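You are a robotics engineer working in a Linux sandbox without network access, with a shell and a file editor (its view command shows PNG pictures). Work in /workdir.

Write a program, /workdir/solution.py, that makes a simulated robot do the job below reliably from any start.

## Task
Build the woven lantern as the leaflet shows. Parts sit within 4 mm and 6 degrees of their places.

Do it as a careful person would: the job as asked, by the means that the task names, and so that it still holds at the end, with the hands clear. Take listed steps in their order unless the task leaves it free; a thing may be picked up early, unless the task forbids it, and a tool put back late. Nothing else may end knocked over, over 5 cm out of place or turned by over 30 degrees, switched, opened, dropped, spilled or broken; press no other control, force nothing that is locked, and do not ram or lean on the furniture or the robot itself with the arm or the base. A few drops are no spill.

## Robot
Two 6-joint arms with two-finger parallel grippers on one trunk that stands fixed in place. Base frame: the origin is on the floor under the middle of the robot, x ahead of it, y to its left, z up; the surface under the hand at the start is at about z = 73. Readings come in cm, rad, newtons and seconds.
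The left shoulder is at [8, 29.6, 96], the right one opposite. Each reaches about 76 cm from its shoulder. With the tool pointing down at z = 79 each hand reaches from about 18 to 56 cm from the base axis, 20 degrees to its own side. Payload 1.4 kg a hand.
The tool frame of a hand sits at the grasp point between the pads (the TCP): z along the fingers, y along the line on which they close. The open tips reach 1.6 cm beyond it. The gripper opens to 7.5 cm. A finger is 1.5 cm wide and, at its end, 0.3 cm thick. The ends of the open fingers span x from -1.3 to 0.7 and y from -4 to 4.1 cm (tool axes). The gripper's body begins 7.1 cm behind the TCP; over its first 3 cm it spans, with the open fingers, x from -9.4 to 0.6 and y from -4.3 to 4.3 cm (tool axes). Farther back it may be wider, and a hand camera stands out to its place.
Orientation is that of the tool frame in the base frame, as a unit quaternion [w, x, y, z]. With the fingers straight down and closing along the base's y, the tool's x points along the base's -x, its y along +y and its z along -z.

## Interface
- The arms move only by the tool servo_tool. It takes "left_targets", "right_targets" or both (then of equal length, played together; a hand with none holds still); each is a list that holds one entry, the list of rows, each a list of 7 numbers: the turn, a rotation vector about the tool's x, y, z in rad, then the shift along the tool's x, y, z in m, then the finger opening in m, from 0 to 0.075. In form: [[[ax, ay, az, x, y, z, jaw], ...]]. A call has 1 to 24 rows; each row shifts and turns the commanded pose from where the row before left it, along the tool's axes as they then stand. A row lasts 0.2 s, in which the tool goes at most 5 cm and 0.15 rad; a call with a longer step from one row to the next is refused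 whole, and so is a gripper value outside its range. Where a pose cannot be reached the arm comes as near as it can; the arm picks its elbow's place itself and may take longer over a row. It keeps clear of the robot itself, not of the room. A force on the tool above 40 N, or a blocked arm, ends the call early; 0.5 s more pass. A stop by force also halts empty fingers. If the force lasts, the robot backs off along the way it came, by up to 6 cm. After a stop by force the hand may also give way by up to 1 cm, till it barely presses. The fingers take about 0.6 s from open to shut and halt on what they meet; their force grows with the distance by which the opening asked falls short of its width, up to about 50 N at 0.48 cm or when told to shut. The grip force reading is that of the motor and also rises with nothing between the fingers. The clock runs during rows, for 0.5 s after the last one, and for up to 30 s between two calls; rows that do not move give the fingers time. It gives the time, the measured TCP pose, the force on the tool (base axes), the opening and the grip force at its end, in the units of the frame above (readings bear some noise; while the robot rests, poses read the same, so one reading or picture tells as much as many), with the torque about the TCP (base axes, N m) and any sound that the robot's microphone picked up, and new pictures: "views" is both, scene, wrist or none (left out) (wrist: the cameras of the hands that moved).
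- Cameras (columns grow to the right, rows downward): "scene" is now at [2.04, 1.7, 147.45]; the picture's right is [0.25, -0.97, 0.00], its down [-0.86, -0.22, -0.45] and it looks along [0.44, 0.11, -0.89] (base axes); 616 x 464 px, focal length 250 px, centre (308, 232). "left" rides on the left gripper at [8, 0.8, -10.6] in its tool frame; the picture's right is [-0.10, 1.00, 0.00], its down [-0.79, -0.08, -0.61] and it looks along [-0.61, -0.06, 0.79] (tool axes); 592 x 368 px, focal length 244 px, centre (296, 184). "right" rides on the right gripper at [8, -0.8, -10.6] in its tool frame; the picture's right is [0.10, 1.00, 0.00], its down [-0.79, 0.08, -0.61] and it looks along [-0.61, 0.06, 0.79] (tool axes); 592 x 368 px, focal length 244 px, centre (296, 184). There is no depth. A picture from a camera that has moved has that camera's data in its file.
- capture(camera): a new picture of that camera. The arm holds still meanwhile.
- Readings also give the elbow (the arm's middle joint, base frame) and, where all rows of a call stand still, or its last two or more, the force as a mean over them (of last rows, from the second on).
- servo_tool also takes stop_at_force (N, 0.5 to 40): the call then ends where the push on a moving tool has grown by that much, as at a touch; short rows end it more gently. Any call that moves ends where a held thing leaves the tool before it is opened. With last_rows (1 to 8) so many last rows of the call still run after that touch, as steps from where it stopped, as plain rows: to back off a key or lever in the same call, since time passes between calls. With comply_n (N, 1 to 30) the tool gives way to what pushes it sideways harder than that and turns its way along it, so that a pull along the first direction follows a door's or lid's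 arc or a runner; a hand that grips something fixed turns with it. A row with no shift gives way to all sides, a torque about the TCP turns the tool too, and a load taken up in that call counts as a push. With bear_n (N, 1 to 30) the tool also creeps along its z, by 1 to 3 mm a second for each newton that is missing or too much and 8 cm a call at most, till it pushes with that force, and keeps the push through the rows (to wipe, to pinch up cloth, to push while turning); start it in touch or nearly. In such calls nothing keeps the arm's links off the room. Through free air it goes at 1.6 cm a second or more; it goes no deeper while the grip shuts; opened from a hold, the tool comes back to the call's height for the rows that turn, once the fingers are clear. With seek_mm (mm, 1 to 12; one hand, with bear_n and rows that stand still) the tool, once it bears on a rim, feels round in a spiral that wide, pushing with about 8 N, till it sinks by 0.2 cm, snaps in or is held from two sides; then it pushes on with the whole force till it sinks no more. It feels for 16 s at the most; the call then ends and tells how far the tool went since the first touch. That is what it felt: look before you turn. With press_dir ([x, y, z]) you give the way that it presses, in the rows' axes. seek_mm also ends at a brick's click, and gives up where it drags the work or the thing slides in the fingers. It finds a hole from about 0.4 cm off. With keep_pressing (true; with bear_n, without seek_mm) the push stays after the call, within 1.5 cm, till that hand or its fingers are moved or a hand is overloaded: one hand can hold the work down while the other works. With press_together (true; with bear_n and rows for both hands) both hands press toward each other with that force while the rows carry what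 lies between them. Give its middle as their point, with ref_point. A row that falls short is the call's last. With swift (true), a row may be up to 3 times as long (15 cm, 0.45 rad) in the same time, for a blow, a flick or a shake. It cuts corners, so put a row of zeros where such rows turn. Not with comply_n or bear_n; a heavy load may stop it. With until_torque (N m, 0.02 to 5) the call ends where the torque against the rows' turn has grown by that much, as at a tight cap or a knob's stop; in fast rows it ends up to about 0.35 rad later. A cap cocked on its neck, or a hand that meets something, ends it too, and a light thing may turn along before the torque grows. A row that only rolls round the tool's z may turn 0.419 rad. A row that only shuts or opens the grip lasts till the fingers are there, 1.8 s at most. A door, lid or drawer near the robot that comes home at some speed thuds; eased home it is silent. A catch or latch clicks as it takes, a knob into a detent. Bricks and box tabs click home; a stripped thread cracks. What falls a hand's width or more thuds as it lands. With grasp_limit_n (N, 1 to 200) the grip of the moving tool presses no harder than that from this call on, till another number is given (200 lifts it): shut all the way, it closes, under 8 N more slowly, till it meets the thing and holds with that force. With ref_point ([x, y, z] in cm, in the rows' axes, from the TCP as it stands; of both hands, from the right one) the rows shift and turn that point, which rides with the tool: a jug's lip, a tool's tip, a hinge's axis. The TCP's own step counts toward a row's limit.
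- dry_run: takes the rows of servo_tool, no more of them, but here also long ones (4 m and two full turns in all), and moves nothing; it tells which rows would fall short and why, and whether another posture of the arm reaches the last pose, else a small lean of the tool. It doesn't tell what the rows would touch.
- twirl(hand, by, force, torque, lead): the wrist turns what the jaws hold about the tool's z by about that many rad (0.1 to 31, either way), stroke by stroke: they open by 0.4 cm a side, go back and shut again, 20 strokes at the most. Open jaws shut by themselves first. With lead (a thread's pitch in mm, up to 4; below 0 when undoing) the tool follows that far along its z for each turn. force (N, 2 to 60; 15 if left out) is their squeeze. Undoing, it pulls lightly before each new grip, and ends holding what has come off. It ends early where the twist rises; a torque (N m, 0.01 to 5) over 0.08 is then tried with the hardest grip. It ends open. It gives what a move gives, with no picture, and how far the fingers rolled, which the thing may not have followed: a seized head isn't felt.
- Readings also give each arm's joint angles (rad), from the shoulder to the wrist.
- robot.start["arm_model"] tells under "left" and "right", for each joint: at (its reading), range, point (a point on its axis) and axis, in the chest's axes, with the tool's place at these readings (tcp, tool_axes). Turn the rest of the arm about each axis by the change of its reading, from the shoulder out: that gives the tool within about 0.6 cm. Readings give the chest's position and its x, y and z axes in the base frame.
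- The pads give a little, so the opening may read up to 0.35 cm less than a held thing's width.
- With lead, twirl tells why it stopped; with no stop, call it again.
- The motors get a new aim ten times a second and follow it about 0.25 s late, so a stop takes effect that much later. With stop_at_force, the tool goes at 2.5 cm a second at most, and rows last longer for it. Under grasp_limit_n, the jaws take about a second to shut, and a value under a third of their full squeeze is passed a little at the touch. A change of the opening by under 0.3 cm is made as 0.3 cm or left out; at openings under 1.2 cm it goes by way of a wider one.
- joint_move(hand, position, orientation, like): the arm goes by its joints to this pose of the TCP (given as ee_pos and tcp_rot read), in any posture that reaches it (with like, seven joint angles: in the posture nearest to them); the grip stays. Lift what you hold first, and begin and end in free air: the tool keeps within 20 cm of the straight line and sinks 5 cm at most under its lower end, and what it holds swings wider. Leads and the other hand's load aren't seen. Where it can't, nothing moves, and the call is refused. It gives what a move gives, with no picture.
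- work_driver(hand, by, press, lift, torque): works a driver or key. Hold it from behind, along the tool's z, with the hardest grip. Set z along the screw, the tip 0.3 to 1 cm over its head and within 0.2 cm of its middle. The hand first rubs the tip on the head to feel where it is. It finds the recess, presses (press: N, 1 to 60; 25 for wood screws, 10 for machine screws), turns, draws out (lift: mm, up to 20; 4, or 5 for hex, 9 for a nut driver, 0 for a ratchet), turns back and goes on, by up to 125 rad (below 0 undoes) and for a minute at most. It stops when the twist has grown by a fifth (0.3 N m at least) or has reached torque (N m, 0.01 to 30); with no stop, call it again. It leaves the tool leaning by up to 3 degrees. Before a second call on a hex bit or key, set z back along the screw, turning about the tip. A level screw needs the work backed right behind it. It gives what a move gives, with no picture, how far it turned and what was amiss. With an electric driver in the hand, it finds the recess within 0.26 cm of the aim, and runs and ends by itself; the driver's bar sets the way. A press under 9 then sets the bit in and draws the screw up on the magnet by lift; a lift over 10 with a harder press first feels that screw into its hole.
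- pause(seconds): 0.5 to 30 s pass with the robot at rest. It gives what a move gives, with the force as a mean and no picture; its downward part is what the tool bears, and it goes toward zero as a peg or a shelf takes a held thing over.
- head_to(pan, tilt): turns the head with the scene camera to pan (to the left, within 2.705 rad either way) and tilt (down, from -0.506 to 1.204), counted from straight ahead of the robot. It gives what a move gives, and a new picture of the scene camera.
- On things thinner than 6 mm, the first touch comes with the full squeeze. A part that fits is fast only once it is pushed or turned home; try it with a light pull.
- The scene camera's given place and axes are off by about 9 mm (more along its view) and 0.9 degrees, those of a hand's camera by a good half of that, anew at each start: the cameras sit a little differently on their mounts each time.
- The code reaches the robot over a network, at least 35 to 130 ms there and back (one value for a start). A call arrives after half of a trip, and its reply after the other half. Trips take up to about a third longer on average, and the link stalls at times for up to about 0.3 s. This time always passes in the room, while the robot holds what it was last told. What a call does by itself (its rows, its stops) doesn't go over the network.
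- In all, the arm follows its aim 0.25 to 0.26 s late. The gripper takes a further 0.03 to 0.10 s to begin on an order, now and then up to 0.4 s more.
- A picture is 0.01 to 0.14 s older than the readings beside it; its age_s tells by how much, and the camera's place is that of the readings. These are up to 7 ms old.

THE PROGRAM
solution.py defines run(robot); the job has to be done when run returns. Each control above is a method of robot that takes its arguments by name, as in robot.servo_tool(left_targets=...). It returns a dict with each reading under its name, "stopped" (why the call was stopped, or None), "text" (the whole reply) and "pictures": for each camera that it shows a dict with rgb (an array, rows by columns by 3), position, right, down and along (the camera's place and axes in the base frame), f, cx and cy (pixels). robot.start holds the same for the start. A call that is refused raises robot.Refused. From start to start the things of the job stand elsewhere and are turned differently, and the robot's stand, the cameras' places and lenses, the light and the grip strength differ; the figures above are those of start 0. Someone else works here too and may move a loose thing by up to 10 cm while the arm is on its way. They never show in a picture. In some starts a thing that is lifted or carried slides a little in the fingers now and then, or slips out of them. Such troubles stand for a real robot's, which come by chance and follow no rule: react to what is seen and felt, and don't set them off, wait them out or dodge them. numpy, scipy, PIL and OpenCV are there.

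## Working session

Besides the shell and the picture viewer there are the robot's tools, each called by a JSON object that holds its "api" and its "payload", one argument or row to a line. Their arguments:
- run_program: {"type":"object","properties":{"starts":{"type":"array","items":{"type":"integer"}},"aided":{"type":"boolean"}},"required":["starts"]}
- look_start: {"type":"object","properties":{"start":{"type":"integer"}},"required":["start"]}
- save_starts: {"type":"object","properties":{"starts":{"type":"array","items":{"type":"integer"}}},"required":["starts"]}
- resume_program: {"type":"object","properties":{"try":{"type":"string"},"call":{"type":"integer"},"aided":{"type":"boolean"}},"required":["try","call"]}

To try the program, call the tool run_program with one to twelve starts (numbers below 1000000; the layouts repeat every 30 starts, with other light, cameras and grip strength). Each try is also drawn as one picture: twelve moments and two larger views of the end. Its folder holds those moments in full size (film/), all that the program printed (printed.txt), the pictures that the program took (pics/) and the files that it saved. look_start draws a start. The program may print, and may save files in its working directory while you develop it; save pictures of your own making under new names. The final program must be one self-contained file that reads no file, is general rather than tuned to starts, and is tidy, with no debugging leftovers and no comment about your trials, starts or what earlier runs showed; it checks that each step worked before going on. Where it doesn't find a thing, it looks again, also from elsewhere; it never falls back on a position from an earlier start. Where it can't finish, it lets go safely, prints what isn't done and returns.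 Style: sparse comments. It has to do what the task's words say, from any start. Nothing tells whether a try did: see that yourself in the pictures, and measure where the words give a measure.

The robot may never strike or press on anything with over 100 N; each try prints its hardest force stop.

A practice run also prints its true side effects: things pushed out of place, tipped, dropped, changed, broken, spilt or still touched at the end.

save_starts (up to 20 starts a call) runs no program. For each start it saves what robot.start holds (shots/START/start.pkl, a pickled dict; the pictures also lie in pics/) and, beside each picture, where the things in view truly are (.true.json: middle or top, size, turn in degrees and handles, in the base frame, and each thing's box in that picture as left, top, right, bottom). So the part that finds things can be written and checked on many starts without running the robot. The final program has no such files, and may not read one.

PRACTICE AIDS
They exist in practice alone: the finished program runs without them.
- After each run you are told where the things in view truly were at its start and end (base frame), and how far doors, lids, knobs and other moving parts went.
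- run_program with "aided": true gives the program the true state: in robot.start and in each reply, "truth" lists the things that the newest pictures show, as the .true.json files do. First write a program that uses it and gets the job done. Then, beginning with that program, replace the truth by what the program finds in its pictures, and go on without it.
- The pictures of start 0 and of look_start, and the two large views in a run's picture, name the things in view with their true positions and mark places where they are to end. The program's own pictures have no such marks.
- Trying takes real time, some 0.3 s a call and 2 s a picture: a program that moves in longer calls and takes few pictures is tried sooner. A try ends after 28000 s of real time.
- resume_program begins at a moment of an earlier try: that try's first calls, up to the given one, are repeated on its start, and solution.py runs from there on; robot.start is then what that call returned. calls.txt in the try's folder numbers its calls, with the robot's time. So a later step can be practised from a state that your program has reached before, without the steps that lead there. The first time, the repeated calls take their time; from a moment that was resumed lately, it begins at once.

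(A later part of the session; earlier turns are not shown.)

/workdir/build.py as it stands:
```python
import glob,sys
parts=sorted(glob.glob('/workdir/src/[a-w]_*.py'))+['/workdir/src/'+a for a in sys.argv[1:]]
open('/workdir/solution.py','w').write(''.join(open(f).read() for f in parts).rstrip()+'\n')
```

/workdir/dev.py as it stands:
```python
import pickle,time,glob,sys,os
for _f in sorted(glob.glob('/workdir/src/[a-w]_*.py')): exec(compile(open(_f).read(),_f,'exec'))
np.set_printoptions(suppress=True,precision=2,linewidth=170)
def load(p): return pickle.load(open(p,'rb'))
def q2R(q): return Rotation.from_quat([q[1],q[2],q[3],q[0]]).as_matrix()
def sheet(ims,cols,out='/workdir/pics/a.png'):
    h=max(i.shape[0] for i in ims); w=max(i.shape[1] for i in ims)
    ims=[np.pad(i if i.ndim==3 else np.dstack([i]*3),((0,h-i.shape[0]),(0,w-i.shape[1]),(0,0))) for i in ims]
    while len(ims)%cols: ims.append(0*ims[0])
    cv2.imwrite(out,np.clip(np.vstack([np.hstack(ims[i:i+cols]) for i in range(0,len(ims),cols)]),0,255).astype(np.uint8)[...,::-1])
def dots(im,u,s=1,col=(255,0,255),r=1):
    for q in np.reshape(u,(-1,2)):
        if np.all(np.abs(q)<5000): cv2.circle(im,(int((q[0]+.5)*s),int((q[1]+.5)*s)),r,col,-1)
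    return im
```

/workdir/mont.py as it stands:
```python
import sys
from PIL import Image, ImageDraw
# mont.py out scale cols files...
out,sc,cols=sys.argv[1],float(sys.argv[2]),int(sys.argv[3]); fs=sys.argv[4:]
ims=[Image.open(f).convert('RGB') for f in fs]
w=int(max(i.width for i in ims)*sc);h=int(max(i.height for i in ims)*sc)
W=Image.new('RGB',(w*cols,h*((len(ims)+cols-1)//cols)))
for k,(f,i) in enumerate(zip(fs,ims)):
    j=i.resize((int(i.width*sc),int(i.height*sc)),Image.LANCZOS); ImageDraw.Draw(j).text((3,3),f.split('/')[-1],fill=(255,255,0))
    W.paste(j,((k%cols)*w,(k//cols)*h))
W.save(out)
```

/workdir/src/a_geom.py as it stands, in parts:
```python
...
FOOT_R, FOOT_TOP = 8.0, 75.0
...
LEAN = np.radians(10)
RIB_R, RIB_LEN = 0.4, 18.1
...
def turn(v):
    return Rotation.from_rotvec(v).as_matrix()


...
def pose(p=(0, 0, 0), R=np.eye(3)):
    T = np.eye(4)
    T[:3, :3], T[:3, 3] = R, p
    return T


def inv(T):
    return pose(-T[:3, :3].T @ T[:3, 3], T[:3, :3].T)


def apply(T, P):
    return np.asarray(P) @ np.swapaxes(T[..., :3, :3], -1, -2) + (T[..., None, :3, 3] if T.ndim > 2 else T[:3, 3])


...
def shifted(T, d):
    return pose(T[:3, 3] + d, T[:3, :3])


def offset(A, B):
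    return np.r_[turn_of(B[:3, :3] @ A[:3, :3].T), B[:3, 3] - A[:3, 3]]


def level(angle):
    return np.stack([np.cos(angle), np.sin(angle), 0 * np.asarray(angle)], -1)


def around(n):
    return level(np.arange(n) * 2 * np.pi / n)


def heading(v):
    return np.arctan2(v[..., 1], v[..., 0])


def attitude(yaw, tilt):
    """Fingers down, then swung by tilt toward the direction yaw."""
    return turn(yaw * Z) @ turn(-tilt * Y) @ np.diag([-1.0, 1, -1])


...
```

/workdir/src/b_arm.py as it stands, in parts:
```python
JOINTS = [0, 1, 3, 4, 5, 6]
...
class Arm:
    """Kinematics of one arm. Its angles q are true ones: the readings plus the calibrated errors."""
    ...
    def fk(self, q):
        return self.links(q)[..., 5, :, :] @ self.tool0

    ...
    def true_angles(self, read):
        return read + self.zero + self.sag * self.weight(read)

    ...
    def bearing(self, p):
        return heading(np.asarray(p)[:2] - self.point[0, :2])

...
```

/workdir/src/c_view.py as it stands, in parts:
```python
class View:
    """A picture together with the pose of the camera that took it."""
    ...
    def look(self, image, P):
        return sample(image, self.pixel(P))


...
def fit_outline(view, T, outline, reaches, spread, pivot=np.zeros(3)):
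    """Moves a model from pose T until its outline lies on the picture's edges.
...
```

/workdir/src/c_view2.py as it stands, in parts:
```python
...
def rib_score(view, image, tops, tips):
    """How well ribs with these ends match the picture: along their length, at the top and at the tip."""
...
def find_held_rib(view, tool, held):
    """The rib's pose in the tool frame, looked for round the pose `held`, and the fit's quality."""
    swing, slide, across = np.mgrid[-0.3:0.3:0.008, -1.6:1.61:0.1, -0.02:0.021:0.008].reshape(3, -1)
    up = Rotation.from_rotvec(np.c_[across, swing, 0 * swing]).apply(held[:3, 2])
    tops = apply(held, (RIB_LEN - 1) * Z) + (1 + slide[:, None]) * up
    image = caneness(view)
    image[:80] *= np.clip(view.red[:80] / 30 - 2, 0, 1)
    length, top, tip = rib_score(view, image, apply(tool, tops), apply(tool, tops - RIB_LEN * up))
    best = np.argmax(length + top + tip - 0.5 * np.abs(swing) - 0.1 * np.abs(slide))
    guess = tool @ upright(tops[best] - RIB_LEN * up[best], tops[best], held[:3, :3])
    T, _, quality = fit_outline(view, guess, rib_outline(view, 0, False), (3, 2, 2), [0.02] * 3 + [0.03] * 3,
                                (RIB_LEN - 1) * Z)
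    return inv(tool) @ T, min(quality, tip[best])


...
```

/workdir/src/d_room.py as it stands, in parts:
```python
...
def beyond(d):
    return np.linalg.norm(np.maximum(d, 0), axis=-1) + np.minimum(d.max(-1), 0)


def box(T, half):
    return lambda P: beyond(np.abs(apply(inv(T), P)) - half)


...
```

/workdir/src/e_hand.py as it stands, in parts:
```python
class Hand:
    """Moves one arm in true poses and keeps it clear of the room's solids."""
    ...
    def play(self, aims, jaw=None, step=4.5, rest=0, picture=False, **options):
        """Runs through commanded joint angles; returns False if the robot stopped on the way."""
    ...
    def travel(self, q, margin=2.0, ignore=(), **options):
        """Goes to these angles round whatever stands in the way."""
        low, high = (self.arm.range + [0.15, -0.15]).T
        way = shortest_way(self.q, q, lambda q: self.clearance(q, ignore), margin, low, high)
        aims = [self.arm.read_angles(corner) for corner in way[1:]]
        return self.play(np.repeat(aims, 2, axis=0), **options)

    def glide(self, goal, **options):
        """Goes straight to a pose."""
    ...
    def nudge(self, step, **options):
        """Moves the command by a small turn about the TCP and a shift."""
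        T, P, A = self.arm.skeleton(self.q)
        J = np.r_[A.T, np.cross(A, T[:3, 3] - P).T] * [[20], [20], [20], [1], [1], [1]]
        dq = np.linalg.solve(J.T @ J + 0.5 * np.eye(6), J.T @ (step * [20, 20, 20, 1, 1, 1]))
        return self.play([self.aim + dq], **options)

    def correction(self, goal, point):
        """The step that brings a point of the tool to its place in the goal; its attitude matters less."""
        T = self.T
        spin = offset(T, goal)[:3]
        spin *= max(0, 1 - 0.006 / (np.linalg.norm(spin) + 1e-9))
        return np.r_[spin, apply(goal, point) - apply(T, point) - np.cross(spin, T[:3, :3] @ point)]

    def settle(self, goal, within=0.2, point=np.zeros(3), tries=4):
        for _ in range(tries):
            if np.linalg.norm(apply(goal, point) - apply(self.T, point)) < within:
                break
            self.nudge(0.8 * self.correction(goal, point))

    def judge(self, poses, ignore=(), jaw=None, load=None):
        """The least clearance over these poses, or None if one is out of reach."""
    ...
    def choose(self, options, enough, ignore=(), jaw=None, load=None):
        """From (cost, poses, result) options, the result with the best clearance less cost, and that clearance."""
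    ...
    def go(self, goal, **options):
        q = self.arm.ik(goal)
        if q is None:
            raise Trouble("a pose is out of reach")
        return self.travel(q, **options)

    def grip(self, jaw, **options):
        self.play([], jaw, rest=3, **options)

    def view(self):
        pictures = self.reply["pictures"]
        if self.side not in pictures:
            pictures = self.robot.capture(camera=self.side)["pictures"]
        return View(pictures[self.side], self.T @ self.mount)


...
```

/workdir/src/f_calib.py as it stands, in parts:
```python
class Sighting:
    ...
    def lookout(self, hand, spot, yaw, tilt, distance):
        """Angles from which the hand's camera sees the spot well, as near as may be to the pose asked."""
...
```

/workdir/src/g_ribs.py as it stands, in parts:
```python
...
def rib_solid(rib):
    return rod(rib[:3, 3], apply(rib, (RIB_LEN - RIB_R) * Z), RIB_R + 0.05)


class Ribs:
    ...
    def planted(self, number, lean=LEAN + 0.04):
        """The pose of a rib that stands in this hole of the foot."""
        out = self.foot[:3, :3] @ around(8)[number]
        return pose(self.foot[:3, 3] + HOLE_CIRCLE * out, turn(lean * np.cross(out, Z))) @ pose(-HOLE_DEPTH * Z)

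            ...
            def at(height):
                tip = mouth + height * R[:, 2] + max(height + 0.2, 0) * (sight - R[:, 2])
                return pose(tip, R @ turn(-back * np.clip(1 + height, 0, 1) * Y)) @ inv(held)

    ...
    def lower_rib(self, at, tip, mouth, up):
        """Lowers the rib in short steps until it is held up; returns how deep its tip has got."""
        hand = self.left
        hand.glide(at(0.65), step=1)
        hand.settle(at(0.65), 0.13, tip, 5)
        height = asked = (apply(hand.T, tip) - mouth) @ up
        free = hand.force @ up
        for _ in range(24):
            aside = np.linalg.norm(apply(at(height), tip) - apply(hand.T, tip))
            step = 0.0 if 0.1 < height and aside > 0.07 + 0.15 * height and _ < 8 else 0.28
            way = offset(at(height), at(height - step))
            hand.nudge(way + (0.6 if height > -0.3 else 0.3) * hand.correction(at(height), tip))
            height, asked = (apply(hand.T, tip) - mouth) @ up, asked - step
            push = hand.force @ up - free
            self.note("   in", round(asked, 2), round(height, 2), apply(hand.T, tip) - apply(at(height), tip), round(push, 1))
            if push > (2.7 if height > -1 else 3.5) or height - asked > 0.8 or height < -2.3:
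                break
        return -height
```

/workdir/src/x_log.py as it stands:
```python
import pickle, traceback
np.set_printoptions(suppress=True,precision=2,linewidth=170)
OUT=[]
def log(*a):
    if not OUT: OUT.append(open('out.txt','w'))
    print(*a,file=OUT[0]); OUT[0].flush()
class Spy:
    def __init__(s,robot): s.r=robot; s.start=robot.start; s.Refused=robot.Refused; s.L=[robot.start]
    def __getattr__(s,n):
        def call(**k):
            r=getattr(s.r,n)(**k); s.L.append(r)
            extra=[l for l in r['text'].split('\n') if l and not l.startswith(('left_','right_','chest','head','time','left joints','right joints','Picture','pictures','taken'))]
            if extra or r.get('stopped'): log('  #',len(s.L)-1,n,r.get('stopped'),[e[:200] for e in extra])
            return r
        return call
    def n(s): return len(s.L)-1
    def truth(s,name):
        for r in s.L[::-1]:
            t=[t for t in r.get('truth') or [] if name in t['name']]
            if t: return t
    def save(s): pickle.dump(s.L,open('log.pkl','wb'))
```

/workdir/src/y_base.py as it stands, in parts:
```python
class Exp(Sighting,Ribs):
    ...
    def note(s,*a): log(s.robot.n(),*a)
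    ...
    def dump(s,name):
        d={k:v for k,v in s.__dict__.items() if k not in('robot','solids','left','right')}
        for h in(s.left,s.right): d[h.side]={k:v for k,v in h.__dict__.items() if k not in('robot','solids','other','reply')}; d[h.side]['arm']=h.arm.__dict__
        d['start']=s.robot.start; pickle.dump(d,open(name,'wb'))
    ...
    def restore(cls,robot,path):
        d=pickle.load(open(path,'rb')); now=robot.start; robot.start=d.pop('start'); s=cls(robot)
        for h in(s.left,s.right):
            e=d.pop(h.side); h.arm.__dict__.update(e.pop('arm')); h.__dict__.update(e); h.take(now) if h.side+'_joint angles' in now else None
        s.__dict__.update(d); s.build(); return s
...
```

View /workdir/pics/a.png

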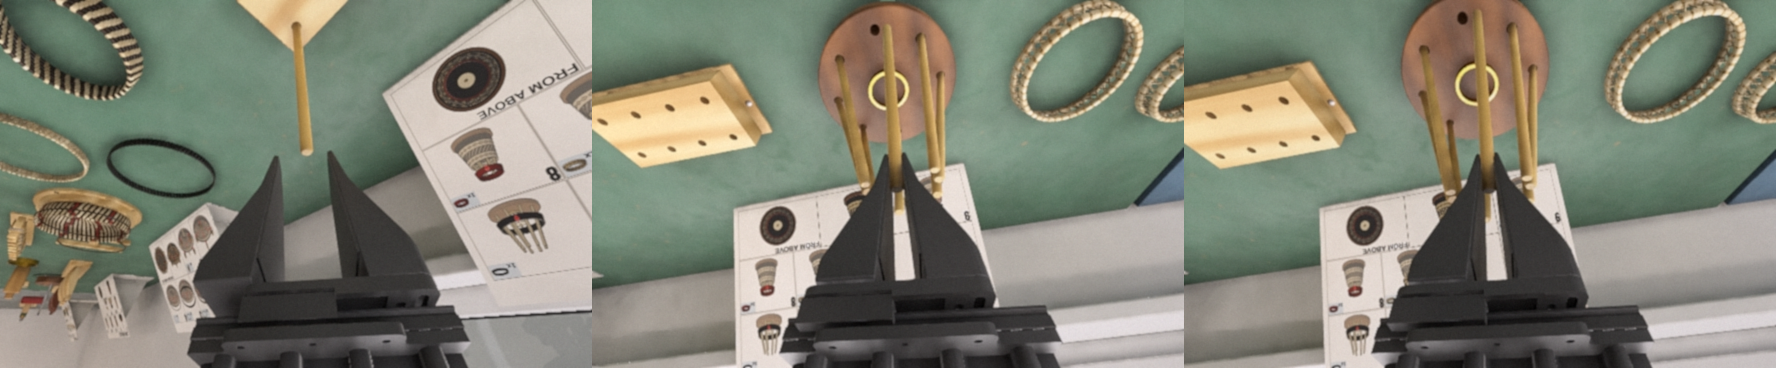

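```bash
cd /workdir && sed -n '/^31 over/,/^42 /p;/^54 over/,/^60 /p' runs/014_start0/out.txt | cut -c1-100; cat runs/014_start*/out.txt | grep "   in" | awk '{print $4,$NF}' | awk '$1>-1.2{print $2}' | sort -n | awk '{a[NR]=$1} END{print NR,a[1],a[int(NR*.1)],a[int(NR*.5)],a[int(NR*.9)],a[int(NR*.97)],a[NR]}'; grep -B1 stands runs/014_start*/out.txt | grep "   in" | awk '{printf "%s/%s/%s ", $3,$4,$NF}'
```

```text
31 over 0 0.65 [0.28 0.11 0.  ] 1.0 [ 5.88 -0.09 16.13] [-0.7  -0.   -0.73] 0.97
33    in 0.4 0.5 [-0.07 -0.07 -0.02] 4.6
35 over 0 0.65 [0.12 0.17 0.  ] 1.0 [ 5.9  -0.07 16.23] [-0.67 -0.01 -0.63] 0.96
38    in 0.38 0.35 [-0.03  0.08  0.  ] 1.7
39    in 0.1 0.04 [-0.   -0.08 -0.01] 0.4
40    in -0.18 -0.22 [0.01 0.03 0.  ] -0.3
41    in -0.46 -0.57 [-0.05  0.03 -0.01] -0.1
42    in -0.74 -0.82 [-0.04 -0.   -0.01] -0.4
54 over 6 0.78 [ 0.19 -0.05  0.  ] 1.0 [ 5.96 -0.04 16.17] [-0.64  0.   -0.69] 0.98
57    in 0.44 0.36 [-0.08 -0.04  0.  ] 0.7
58    in 0.16 0.34 [ 0.4  -0.15  0.05] 7.2
60 over 6 0.8 [ 0.14 -0.16  0.  ] 1.0 [ 6.45 -0.02 15.86] [-0.72 -0.   -0.76] 0.93
126 -2.8 -1.1 0.7 1.7 2.5 7.2
-1.61/-1.4/10.4 -1.58/-1.38/9.3 -1.28/-1.24/5.1 -1.61/-1.33/5.4 -2.14/-1.84/12.3 -1.67/-1.31/10.9 -1.67/-1.43/7.8 -1.58/-1.43/12.1 -1.87/-1.57/5.2 -2.14/-1.9/11.9 -1.9/-1.61/4.1 -2.17/-1.72/8.0 -1.79/-1.72/8.0 -2.14/-1.84/8.8 -2.15/-1.8/8.8 -2.11/-1.81/4.7 
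```

```bash
cd /workdir && python3 - <<'E'
s=open('src/c_view2.py').read()
s=s.replace('''    length, top, tip = rib_score(view, image, apply(tool, tops), apply(tool, tops - RIB_LEN * up))
    best = np.argmax(length + top + tip - 0.5 * np.abs(swing) - 0.1 * np.abs(slide))
''','''    ends = apply(tool, tops), apply(tool, tops - RIB_LEN * up)
    length, top, tip = rib_score(view, image, *ends)
    lighter = rib_score(view, -1.6 * np.log(view.red + 20), *ends)[1]
    top = np.minimum(np.maximum(top, lighter), 0.8) + 0.1 * np.tanh(top + lighter)
    best = np.argmax(length + top + tip - 0.5 * np.abs(swing) - 0.2 * slide)
''')
open('src/c_view2.py','w').write(s)
s=open('src/g_ribs.py').read()
a=s.index('        hand.glide(at(0.65), step=1)')
s=s[:a]+'''        hand.glide(at(1.15), step=1)
        height = asked = (apply(hand.T, tip) - mouth) @ up
        waits = 0
        while hand.force @ up < 3.2 and height - asked < 0.8 and height > -2.3:
            aside = np.linalg.norm(apply(at(height), tip) - apply(hand.T, tip))
            wait = height > 0.1 and aside > 0.08 + 0.25 * height and waits < 6
            step = 0 if wait else 0.35 if height > 0.7 else 0.25
            hand.nudge(offset(at(height), at(height - step)) + (0.6 if height > -0.3 else 0.3) * hand.correction(at(height), tip))
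            height, asked, waits = (apply(hand.T, tip) - mouth) @ up, asked - step, waits + wait
            self.note("   in", round(asked, 2), round(height, 2), apply(hand.T, tip) - apply(at(height), tip), round(hand.force @ up, 1))
        return -height


'''
open('src/g_ribs.py','w').write(s)
E
cat > t10.py <<'E'
from dev import *
for run in ('014_start0','014_start22'):
  L=load(f'runs/{run}/log.pkl'); S=load(f'runs/{run}/state.pkl')
  arm=Arm(L[0],'left'); arm.__dict__.update(S['left']['arm']); mount=S['left']['mount']
  R=attitude(0,np.radians(19)).T; held=pose(np.array([-0.2, 0, 0.3]) - (RIB_LEN - 1.1) * R[:, 2], R)
  for i,r in enumerate(L):
    if 'left' not in r['pictures'] or r.get('left_finger_gap',9)>1: continue
    T=arm.fk(arm.true_angles(np.array(r['left_joint angles'])[JOINTS])); v=View(r['pictures']['left'],T@mount)
    t=time.time();h,q=find_held_rib(v,T,held); print(i,h[:3,3],apply(h,RIB_LEN*Z),round(q,2),round(time.time()-t,2))
E
python3 t10.py
```

```text
12 [ 6.01 -0.04 16.56] [-0.45 -0.01 -0.35] 0.99 0.25
31 [ 5.85 -0.09 16.51] [-0.48 -0.   -0.44] 0.99 0.24
35 [ 5.88 -0.07 16.5 ] [-0.49 -0.   -0.44] 0.99 0.23
54 [ 5.93 -0.04 16.48] [-0.49 -0.   -0.44] 0.99 0.23
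60 [ 6.43 -0.03 16.29] [-0.51 -0.   -0.43] 0.99 0.23
79 [ 5.88 -0.04 16.4 ] [-0.52 -0.01 -0.54] 0.89 0.23
100 [ 5.9  -0.04 16.17] [-0.59 -0.02 -0.72] 0.87 0.23
120 [ 6.01 -0.04 16.24] [-0.56 -0.02 -0.63] 0.88 0.23
140 [ 5.86 -0.05 16.4 ] [-0.52 -0.02 -0.54] 0.85 0.22
161 [ 5.92 -0.05 16.38] [-0.52 -0.01 -0.54] 0.88 0.24
13 [ 5.17 -0.04 16.65] [-0.49 -0.   -0.55] 0.98 0.25
36 [ 5.18 -0.02 16.64] [-0.49 -0.02 -0.55] 0.99 0.24
62 [ 5.23 -0.01 16.52] [-0.53 -0.02 -0.64] 0.97 0.24
84 [ 5.21 -0.02 16.42] [-0.56 -0.01 -0.73] 0.99 0.24
110 [ 5.23 -0.05 16.52] [-0.52 -0.02 -0.64] 0.99 0.24
132 [ 5.09 -0.01 16.56] [-0.51 -0.01 -0.65] 0.91 0.24
156 [ 4.96 -0.01 16.29] [-0.61 -0.01 -0.93] 0.73 0.25
182 [ 5.2  -0.03 16.11] [-0.65 -0.01 -1.02] 0.9 0.24
191 [ 6.3  -0.06 16.34] [-0.5  -0.02 -0.44] 0.88 0.23
```

```bash
cd /workdir && ls runs/005_start0/pics | grep png | tr '\n' ' '
```

```text
000_left.png 000_right.png 000_scene.png 002_left.png 003_left.png 004_left.png 006_left.png 007_left.png 008_left.png 009_left.png 011_left.png 013_left.png 016_left.png 017_left.png 
```

```bash
cd /workdir && python3 - <<'E'
s=open('src/c_view2.py').read()
s=s.replace("top = np.minimum(np.maximum(top, lighter), 0.8) + 0.1 * np.tanh(top + lighter)","top = np.tanh(1.3 * np.maximum(top, lighter)) - 0.25 * np.minimum(np.abs(slide), 0.4)")
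s=s.replace("0.5 * np.abs(swing) - 0.2 * slide)","0.5 * np.abs(swing) - 0.15 * slide)")
open('src/c_view2.py','w').write(s)
E
python3 t10.py | awk '{printf "%s %s %s| ", $1,$(NF-3),$(NF-2)}'; P=runs/005_start0/pics; python3 mont.py pics/a.png 1.0 3 $P/002_left.png $P/004_left.png $P/007_left.png $P/009_left.png $P/011_left.png $P/013_left.png $P/016_left.png $P/017_left.png $P/003_left.png
```

```text
12 -0.01 -0.72]| 31 0. -0.72]| 35 -0.01 -0.72]| 54 0. -0.72]| 60 0. -0.71]| 79 -0.01 -0.72]| 100 -0.02 -0.72]| 120 -0.02 -0.81]| 140 -0.02 -0.82]| 161 -0.01 -0.72]| 13 -0. -0.83]| 36 -0.04 -0.74]| 62 -0.03 -0.73]| 84 -0.01 -0.73]| 110 -0.02 -0.74]| 132 -0.02 -0.93]| 156 -0.01 -0.84]| 182 -0.01 -0.93]| 191 -0.01 -0.71]| 
```

View /workdir/pics/a.png

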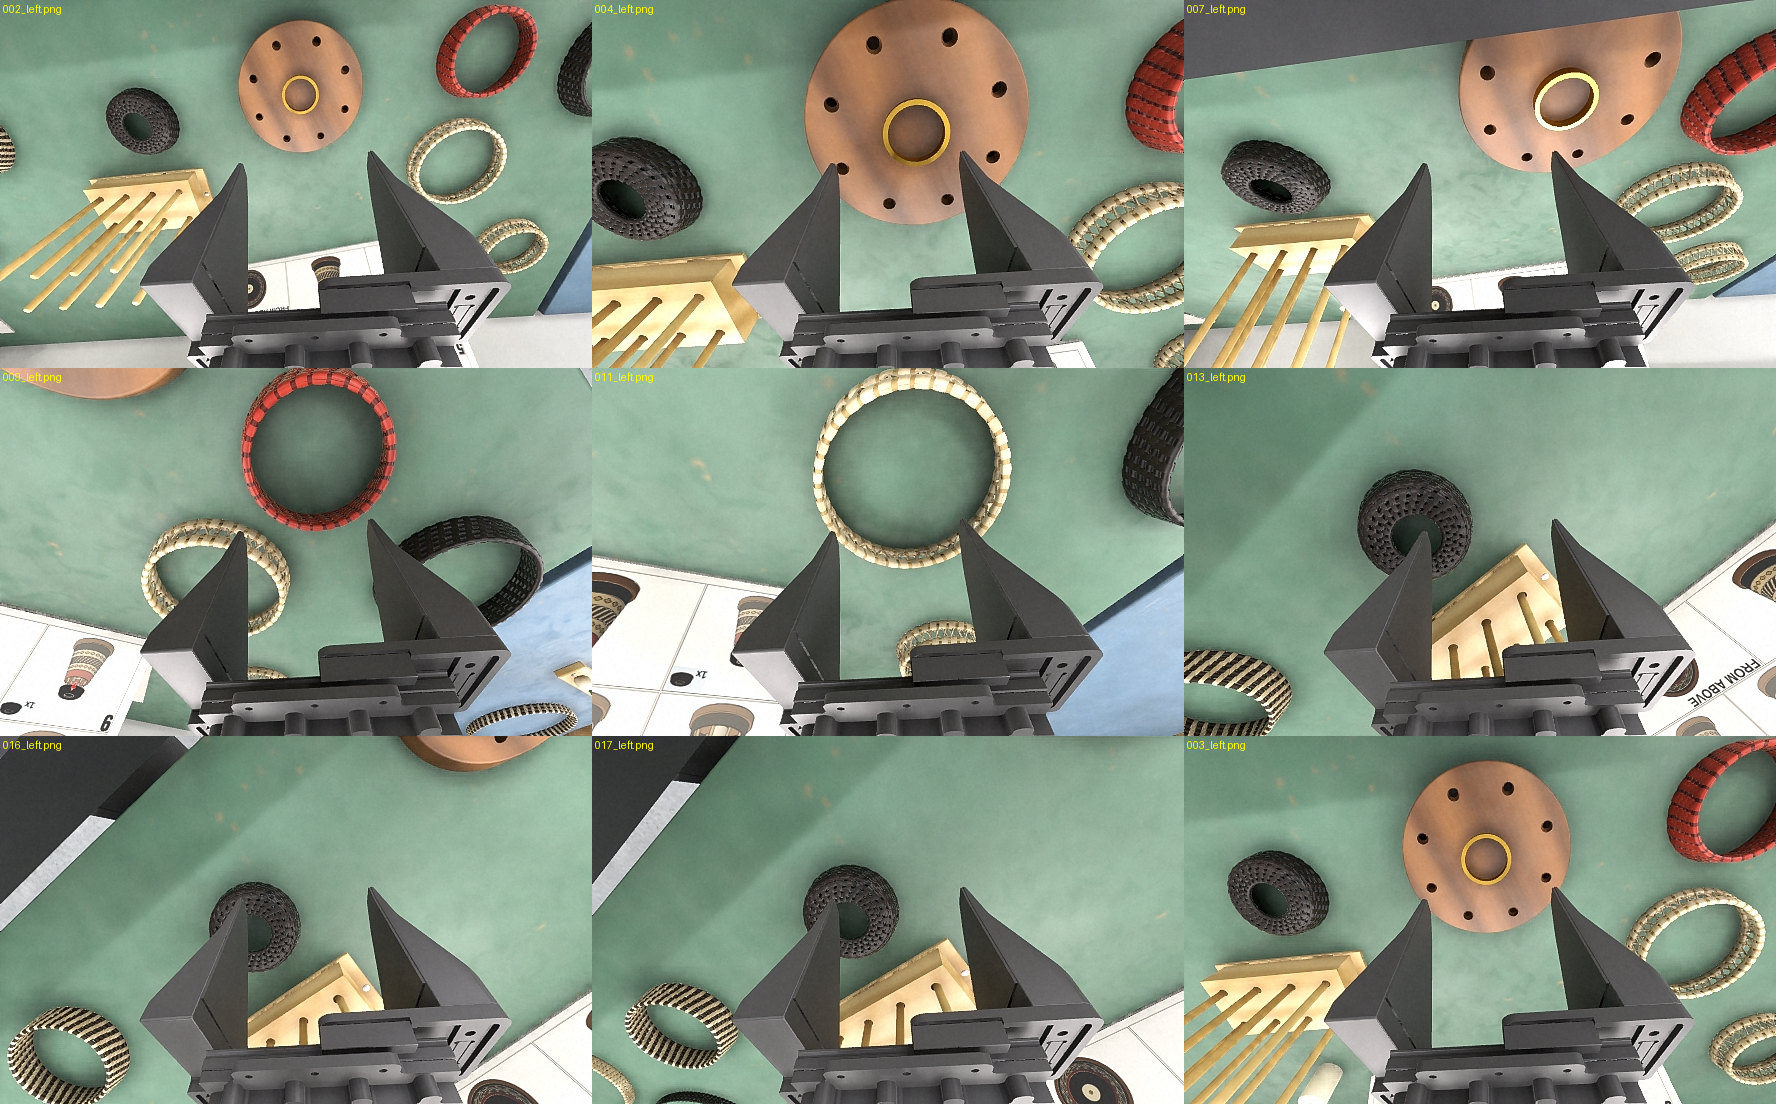

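```bash
cd /workdir && cat > src/c_view3.py <<'E'
class Shape:
    """A round part: its radius below, its height, and how far its wall or top reaches inward."""

    def __init__(self, radius, height, wall, taper=np.tan(LEAN)):
        self.radius, self.height, self.wall, self.taper = radius, height, wall, taper

    def outer(self, z):
        return self.radius - self.taper * z

    def balls(self):
        levels = np.linspace(0.4, self.height - 0.4, 3)
        P = np.vstack([z * Z + (self.outer(z) - 0.3) * around(int(7 * self.radius)) for z in levels])
        return np.c_[P, np.full(len(P), 0.4)]

    def solid(self, T):
        def distance(P):
            p = apply(inv(T), P)
            across = np.linalg.norm(p[..., :2], axis=-1) - self.outer(np.clip(p[..., 2], 0, self.height))
            return beyond(np.stack([np.abs(across + self.wall / 2) - self.wall / 2, p[..., 2] - self.height], -1))
        return distance

    def edges(self, eye, n=72):
        """Points of the silhouette, tangents, and directions that lead off the part."""
        out = around(n)
        for side, inward in ((1, 0), (-1, self.wall))[:1 + (self.wall < self.radius)]:
            facing = side * ((out + self.taper * Z) @ eye - self.radius + inward) > 0
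            z = np.where(facing, 0 if inward < 1 else self.height - 0.5, self.height)[:, None]
            yield z * Z + (self.outer(z) - inward) * out, np.cross(Z, out), side * out


BANDS = ["black band", "wide openwork band", "striped band", "narrow openwork band", "red band"]
SHAPES = {name: Shape(7.2 - 0.513 * i, 2.9, 0.6) for i, name in enumerate(BANDS)}
SHAPES.update(crown=Shape(4.65, 2.7, 2.4), candle=Shape(1.9, 5.0, 1.9, 0))


def find_part(view, shape, near, reach=3.0):
    """The pose of a round part that lies on the table near a place, and the fit's quality."""
    grid = np.mgrid[-reach:reach:0.25, -reach:reach:0.25, 0:1].reshape(3, -1).T[:, None] + near[:3, 3]
    P, _, off = map(np.vstack, zip(*shape.edges(view.eye - near[:3, 3], 40)))
    table = np.clip(view.green / 20, 0, 1)
    contrast = view.look(table, grid + P + 0.35 * off) - view.look(table, grid + P - 0.25 * off)
    outline = lambda eye, reach: [(view.green, 10, *edge) for edge in shape.edges(eye)]
    guess = pose(grid[np.nansum(contrast, 1).argmax(), 0])
    T, _, quality = fit_outline(view, guess, outline, (5, 4, 3, 3), [0.005] * 3 + [1, 1, 0.3])
    return pose(T[:3, 3]), quality


E
cat > t12.py <<'E'
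from dev import *
import json
L=load('runs/005_start0/log.pkl') if os.path.exists('runs/005_start0/log.pkl') else None
print(os.listdir('runs/005_start0'))
E
python3 t12.py; cat > src/h_rings.py <<'E'
class Rings:
    """The steps that pick up the round parts and set them down."""

    def pinch(self, name, yaw, tilt, side):
        """The tool's pose in the frame of a part that it holds."""
        shape = SHAPES[name]
        if name == "candle":
            R = attitude(yaw, tilt)
            return pose((shape.height - 1.5) * Z - R @ [-0.4, 0, 0.5], R)
        R = turn(yaw * Z) @ turn(side * LEAN * X) @ attitude(0, tilt)
        z = shape.height - (0.9 if name in BANDS else 0.5)
        middle = z * Z + (shape.outer(z) - shape.wall / 2) * side * level(yaw + np.pi / 2)
        return pose(middle - R @ [-0.4, 0, 0.7], R)

    def jaws(self, name):
        """The opening for coming up to a part, and the one for letting it go."""
        return {"candle": (6.5, 4.8), "crown": (4.3, 3.4)}.get(name, (3.0, 1.4))

    def seat(self, name):
        """The height of a part's underside in the finished lantern."""
        return FOOT_TOP + (0 if name == "candle" else 2.9 * (BANDS + ["crown"]).index(name))


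E
cat > src/y_e6.py <<'E'
class E6(Exp,Rings):
    pass
NAMES={'black band':'black lantern band','wide openwork band':'wide open','striped band':'striped','narrow openwork band':'narrow','red band':'red lantern','crown':'crown','candle':'candle'}
def main(robot):
    old=pickle.load(open('/workdir/runs/014_start0/log.pkl','rb'))
    J=E6.restore(robot,'/workdir/runs/014_start0/state.pkl'); robot.L=old; H=J.left
    for i in range(8): del J.solids['rack',i]; J.solids['rib',i]=rib_solid(J.planted(i))
    J.at={n:pose([*robot.truth(k)[0]['centre'][:2],73]) for n,k in NAMES.items()}
    for n in J.at: J.solids[n]=SHAPES[n].solid(J.at[n])
    for name in ('black band','wide openwork band','narrow openwork band','red band','crown'):
        shape=SHAPES[name]; wide,loose=J.jaws(name)
        q=J.lookout(H,J.at[name][:3,3],0,0.3,13); H.travel(q,jaw=7.5,rest=1,picture=True)
        T,ql=find_part(H.view(),shape,J.at[name]); log(robot.n(),name,offset(J.at[name],T)[3:],ql); J.solids[name]=shape.solid(T)
        b=H.arm.bearing(T[:3,3]); opts=[]
        for yaw in np.radians([0,15,-15,30,-30,45,-45]):
            for tilt in np.radians([15,25,35,45]):
                for side in(1,-1):
                    g=T@J.pinch(name,b+yaw,tilt,side); opts.append((.5*abs(yaw)+abs(tilt-.3),[shifted(g,4*Z),g],(g,tilt,side)))
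        (g,tilt,side),room=H.choose(opts,0.8,[name],wide); log('grip',tilt,side,room)
        H.go(shifted(g,4*Z),jaw=wide); H.glide(g,step=1.5); H.settle(g,0.2); H.grip(0); log('gap',H.gap,H.force)
        held=inv(H.T)@T; del J.solids[name]
        H.glide(shifted(H.T,4*Z),step=1.5,picture=True); B=shape.balls(); H.load=np.c_[apply(held,B[:,:3]),B[:,3]]
        t=robot.truth(NAMES[name])[0]; log(robot.n(),'held',t['centre'],t['tilt'],apply(H.T@held,shape.height/2*Z))
        c=J.foot[:3,3]*[1,1,0]; b=H.arm.bearing(c); best=None; y0=heading(g[:3,2]*[1,1,0]-0) 
        for yaw in np.radians(np.arange(-45,46,7.5)):
            R=turn((b+yaw-heading(np.cross(g[:3,1],Z)))*Z); at=lambda z:pose(c+z*Z,R)@inv(held)
            if H.judge([at(93)]) is None: continue
            low=93
            for z in np.arange(92.5,J.seat(name),-0.3):
                room=H.judge([at(z)],['foot'],loose,np.zeros((0,4)))
                if room is None or room<0.3: break
                low=z
            if best is None or low+abs(yaw)<best[0]: best=low+abs(yaw),low,R
        _,low,R=best; at=lambda z:pose(c+z*Z,R)@inv(held); log('low',low,low-J.seat(name))
        H.go(at(93.2),margin=1.5,rest=1,picture=True); t=robot.truth(NAMES[name])[0]; log(robot.n(),'over',t['centre'],t['tilt'],apply(H.T@held,shape.height/2*Z))
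        H.glide(at(low),step=1.5); H.settle(at(low),0.15,held[:3,3]); H.play([],rest=1,picture=True)
        t=robot.truth(NAMES[name])[0]; log(robot.n(),'low',t['centre'],t['tilt'],apply(H.T@held,shape.height/2*Z),H.force)
        H.grip(loose); H.load=np.zeros((0,4)); H.glide(at(94.5),step=2,picture=True)
        t=robot.truth(NAMES[name])[0]; log(robot.n(),'fell',t['centre'],t['tilt'],t['foot_top_z'],robot.truth('foot')[0]['centre'])
        J.solids[name]=shape.solid(pose(c+J.seat(name)*Z))
        if name=='wide openwork band': break
    J.dump('state.pkl')
E
python3 build.py x_log.py y_base.py y_e6.py
```

```text
['film', 'calls.txt', 'solution.py', 'printed.txt', 'pics', 'log.pkl', 'film.png']
```

{"api": "resume_program", "payload": {
  "try": "014_start0",
  "call": 175,
  "aided": true
}}

```text
start 0: the program ran to its end; ended at 276 s after 26 calls; force stops 0; side effects: none; picture: runs/015_start0/film.png
truly, at the start (base frame, cm): drilled lantern foot middle [28.8, 28.0, 74.5], turned 21.0 degrees; battery candle middle [59.8, -0.4, 76.3], turned -155.0 degrees; cane rib middle [40.5, 8.3, 82.5], turned 90.0 degrees; cane rib middle [40.5, 4.1, 82.5], turned 90.0 degrees; cane rib middle [40.5, -0.1, 82.5], turned 90.0 degrees; cane rib middle [40.5, -4.3, 82.5], turned 90.0 degrees; cane rib middle [45.5, 8.3, 82.5], turned 90.0 degrees; cane rib middle [45.5, 4.1, 82.5], turned 90.0 degrees; cane rib middle [45.5, -0.1, 82.5], turned 90.0 degrees; cane rib middle [45.5, -4.3, 82.5], turned 90.0 degrees; wide openwork band middle [41.4, 50.1, 74.5], turned -93.0 degrees; striped lantern band middle [29.6, -22.0, 74.5], turned -35.0 degrees; narrow openwork band middle [59.6, 63.4, 74.5], turned 109.0 degrees; red lantern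 band middle [26.9, 50.8, 74.5], turned 85.0 degrees; black lantern crown middle [30.4, 5.5, 74.3], turned 91.0 degrees; leaflet middle [67.7, 28.3, 86.3], turned -82.0 degrees
truly, at the end (base frame, cm): drilled lantern foot middle [28.8, 28.0, 74.5], turned 21.0 degrees; battery candle middle [59.8, -0.4, 76.3], turned -155.0 degrees; cane rib middle [33.2, 26.5, 82.5], turned 115.0 degrees; cane rib middle [33.0, 29.6, 82.5], turned 122.0 degrees; cane rib middle [30.2, 32.3, 82.5], turned 145.0 degrees; cane rib middle [27.0, 32.1, 82.5], turned -170.0 degrees; cane rib middle [30.4, 23.7, 82.5], turned 100.0 degrees; cane rib middle [26.6, 23.9, 82.5], turned 73.0 degrees; cane rib middle [24.7, 26.1, 82.5], turned 101.0 degrees; cane rib middle [24.7, 30.1, 82.5], turned 151.0 degrees; black lantern band middle [28.7, 27.8, 76.7], turned 169.0 degrees; wide openwork band middle [28.8, 27.8, 79.6], turned -127.0 degrees; striped lantern band middle [29.6, -22.0, 74.5], turned -35.0 degrees; narrow openwork band middle [59.6, 63.4, 74.5], turned 109.0 degrees; red lantern band middle [26.9, 50.8, 74.5], turned 85.0 degrees; black lantern crown middle [30.4, 5.5, 74.3], turned 91.0 degrees
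```

```bash
cd /workdir && cat runs/015_start0/out.txt | cut -c1-200; P=runs/015_start0/pics; python3 mont.py pics/a.png 0.75 4 $(ls $P/*left.png | tail -10 | sed -n '1,4p;5,10p' | head -12)
```

```text
176 black band [-0.47  0.07  0.23] 0.4027777777777778
grip 0.2617993877991494 1 0.9284185450073766
gap 0.5 [0.4 0.4 0.7]
181 held [29.1, 68.1, 78.3] 2 [28.62 68.74 78.51]
low 85.00000000000007 10.000000000000071
182 over [28.5, 27.7, 94.9] 1 [28.74 27.87 94.91]
186 low [28.7, 27.8, 86.4] 1 [28.95 28.02 86.44] [-1.5  0.8 -0.9]
  # 187 servo_tool None ['heard: thud']
188 fell [28.7, 27.8, 76.7] 0 [75.2, 78.1] [28.8, 28.0, 74.5]
189 wide openwork band [-0.05  0.46 -0.09] 0.5555555555555556
grip 0.2617993877991494 1 0.6054864746423635
gap 0.48 [-1.5 -0.6  0.3]
194 held [41.4, 50.1, 78.5] 2 [41.19 50.49 78.2 ]
low 85.90000000000006 8.000000000000057
195 over [28.8, 27.9, 94.8] 1 [28.94 27.99 94.68]
199 low [28.8, 27.8, 87.5] 2 [28.9  27.88 87.34] [-0.9 -1.1 -0.6]
201 fell [28.8, 27.8, 79.6] 0 [78.1, 81.0] [28.8, 28.0, 74.5]
```

View /workdir/pics/a.png

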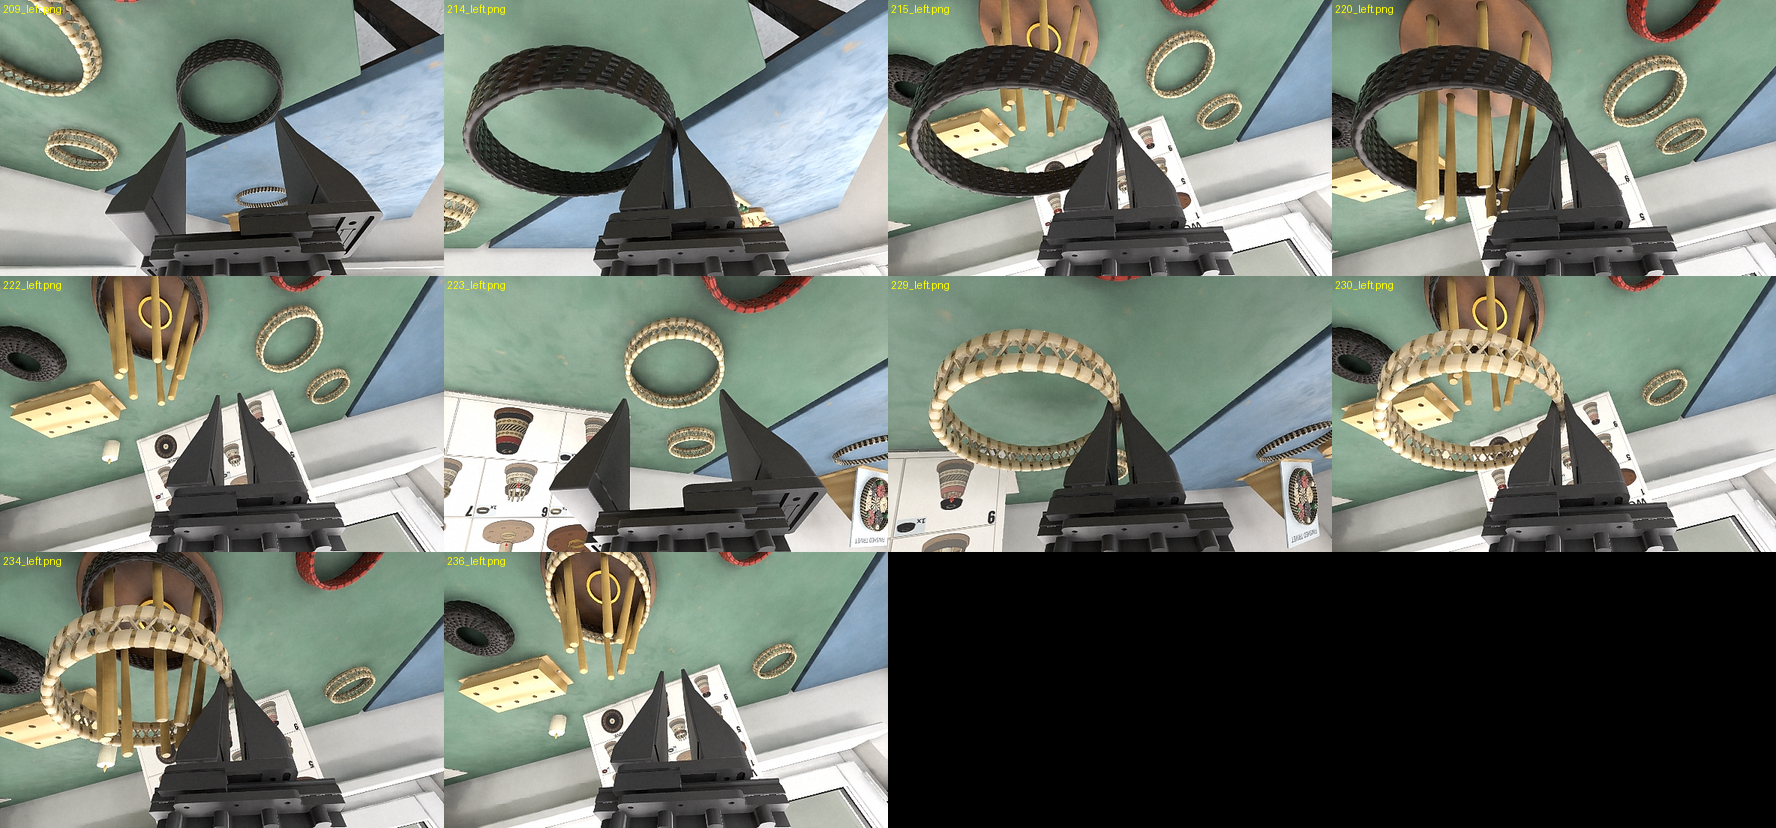

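```bash
cd /workdir && python3 - <<'E'
s=open('src/y_e6.py').read()
s=s.replace("runs/014_start0/log.pkl","runs/015_start0/log.pkl").replace("runs/014_start0/state.pkl","runs/015_start0/state.pkl")
s=s.replace("""    J.at={n:pose([*robot.truth(k)[0]['centre'][:2],73]) for n,k in NAMES.items()}
    for n in J.at: J.solids[n]=SHAPES[n].solid(J.at[n])
    for name in ('black band','wide openwork band','narrow openwork band','red band','crown'):""","""    c=J.foot[:3,3]*[1,1,0]
    for n in BANDS[:2]: J.at[n]=pose(c+J.seat(n)*Z)
    for n in J.at: J.solids[n]=SHAPES[n].solid(J.at[n])
    J.solids['leaflet']=box(pose([67.7,28.3,86],turn(np.radians(8)*Z)),[9.7,21,13.5])
    for name in BANDS[2:]+['crown']:""")
s=s.replace("for z in np.arange(92.5,J.seat(name),-0.3):","for z in np.arange(92.5,J.seat(name)+0.25,-0.3):")
s=s.replace("room=H.judge([at(z)],['foot'],loose,np.zeros((0,4)))","room=H.judge([at(z)],['foot']+BANDS,loose,np.zeros((0,4)))")
s=s.replace("        if name=='wide openwork band': break\n","")
s=s.replace("H.glide(at(94.5),step=2,picture=True)","H.glide(at(94),step=2,picture=True)")
open('src/y_e6.py','w').write(s)
E
python3 build.py x_log.py y_base.py y_e6.py; tail -3 runs/015_start0/calls.txt | cut -c1-150
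```

```text
199 272.6 s servo_tool
200 273.9 s servo_tool
201 275.8 s servo_tool
```

{"api": "resume_program", "payload": {
  "try": "015_start0",
  "call": 201,
  "aided": true
}}

```text
start 0: the program ran to its end; ended at 322 s after 24 calls; force stops 0; side effects: none; picture: runs/016_start0/film.png
truly, at the start (base frame, cm): drilled lantern foot middle [28.8, 28.0, 74.5], turned 21.0 degrees; battery candle middle [59.8, -0.4, 76.3], turned -155.0 degrees; cane rib middle [40.5, 8.3, 82.5], turned 90.0 degrees; cane rib middle [40.5, 4.1, 82.5], turned 90.0 degrees; cane rib middle [40.5, -0.1, 82.5], turned 90.0 degrees; cane rib middle [40.5, -4.3, 82.5], turned 90.0 degrees; cane rib middle [45.5, 8.3, 82.5], turned 90.0 degrees; cane rib middle [45.5, 4.1, 82.5], turned 90.0 degrees; cane rib middle [45.5, -0.1, 82.5], turned 90.0 degrees; cane rib middle [45.5, -4.3, 82.5], turned 90.0 degrees; wide openwork band middle [41.4, 50.1, 74.5], turned -93.0 degrees; striped lantern band middle [29.6, -22.0, 74.5], turned -35.0 degrees; narrow openwork band middle [59.6, 63.4, 74.5], turned 109.0 degrees; red lantern band middle [26.9, 50.8, 74.5], turned 85.0 degrees; black lantern crown middle [30.4, 5.5, 74.3], turned 91.0 degrees; leaflet middle [67.7, 28.3, 86.3], turned -82.0 degrees
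truly, at the end (base frame, cm): drilled lantern foot middle [28.8, 28.0, 74.5], turned 21.0 degrees; battery candle middle [59.8, -0.4, 76.3], turned -155.0 degrees; cane rib middle [33.1, 26.5, 82.5], turned 115.0 degrees; cane rib middle [33.0, 29.6, 82.5], turned 122.0 degrees; cane rib middle [30.2, 32.3, 82.5], turned 145.0 degrees; cane rib middle [27.0, 32.1, 82.5], turned -170.0 degrees; cane rib middle [30.4, 23.8, 82.5], turned 100.0 degrees; cane rib middle [26.6, 23.9, 82.5], turned 74.0 degrees; cane rib middle [24.7, 26.1, 82.5], turned 101.0 degrees; cane rib middle [24.7, 30.1, 82.5], turned 151.0 degrees; black lantern band middle [28.7, 27.9, 76.6], turned 169.0 degrees; wide openwork band middle [28.8, 28.2, 79.6], turned -124.0 degrees; striped lantern band middle [28.5, 28.3, 82.5], turned 33.0 degrees; narrow openwork band middle [28.4, 27.9, 85.4], turned 88.0 degrees; red lantern band middle [26.9, 50.8, 74.5], turned 85.0 degrees; black lantern crown middle [30.4, 5.5, 74.3], turned 91.0 degrees
```

```bash
cd /workdir && cat runs/016_start0/out.txt | cut -c1-200
```

```text
202 striped band [-0.02 -0.45 -0.03] 0.3819444444444444
grip 0.4363323129985824 -1 0.5551358287034861
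gap 0.5 [ 1.6 -2.4 -0.2]
207 held [29.7, -21.7, 78.3] 3 [ 29.58 -22.53  78.12]
low 86.80000000000005 6.000000000000057
208 over [28.4, 28.0, 95.0] 4 [28.88 27.79 94.6 ]
211 low [28.3, 28.1, 88.6] 5 [28.78 27.88 88.16] [ 0.2  0.  -0.3]
213 fell [28.5, 28.3, 82.5] 0 [81.0, 83.9] [28.8, 28.0, 74.5]
214 narrow openwork band [-0.03  0.5  -0.44] 0.6111111111111112
grip 0.6108652381980153 -1 0.06946131724810015
gap 0.5 [-3.8 -1.6  0.7]
219 held [59.3, 63.3, 77.8] 1 [59.23 63.96 77.54]
low 87.10000000000005 3.4000000000000483
220 over [28.3, 28.0, 94.8] 2 [28.75 28.12 94.81]
223 low [28.4, 27.9, 88.5] 2 [28.82 28.03 88.47] [ 0.  -0.7  0. ]
225 fell [28.4, 27.9, 85.4] 0 [83.9, 86.8] [28.8, 28.0, 74.5]
Traceback (most recent call last):
  File "solution.py", line 966, in run
    try: main(robot)
         ~~~~^^^^^^^
  File "solution.py", line 982, in main
    q=J.lookout(H,J.at[name][:3,3],0,0.3,13); H.travel(q,jaw=7.5,rest=1,picture=True)
                                              ~~~~~~~~^^^^^^^^^^^^^^^^^^^^^^^^^^^^^^^
  File "solution.py", line 651, in travel
    way = shortest_way(self.q, q, lambda q: self.clearance(q, ignore), margin, low, high)
  File "solution.py", line 549, in shortest_way
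    ends = np.array([start, goal])
ValueError: setting an array element with a sequence. The requested array has an inhomogeneous shape after 1 dimensions. The detected shape was (2,) + inhomogeneous part.
```

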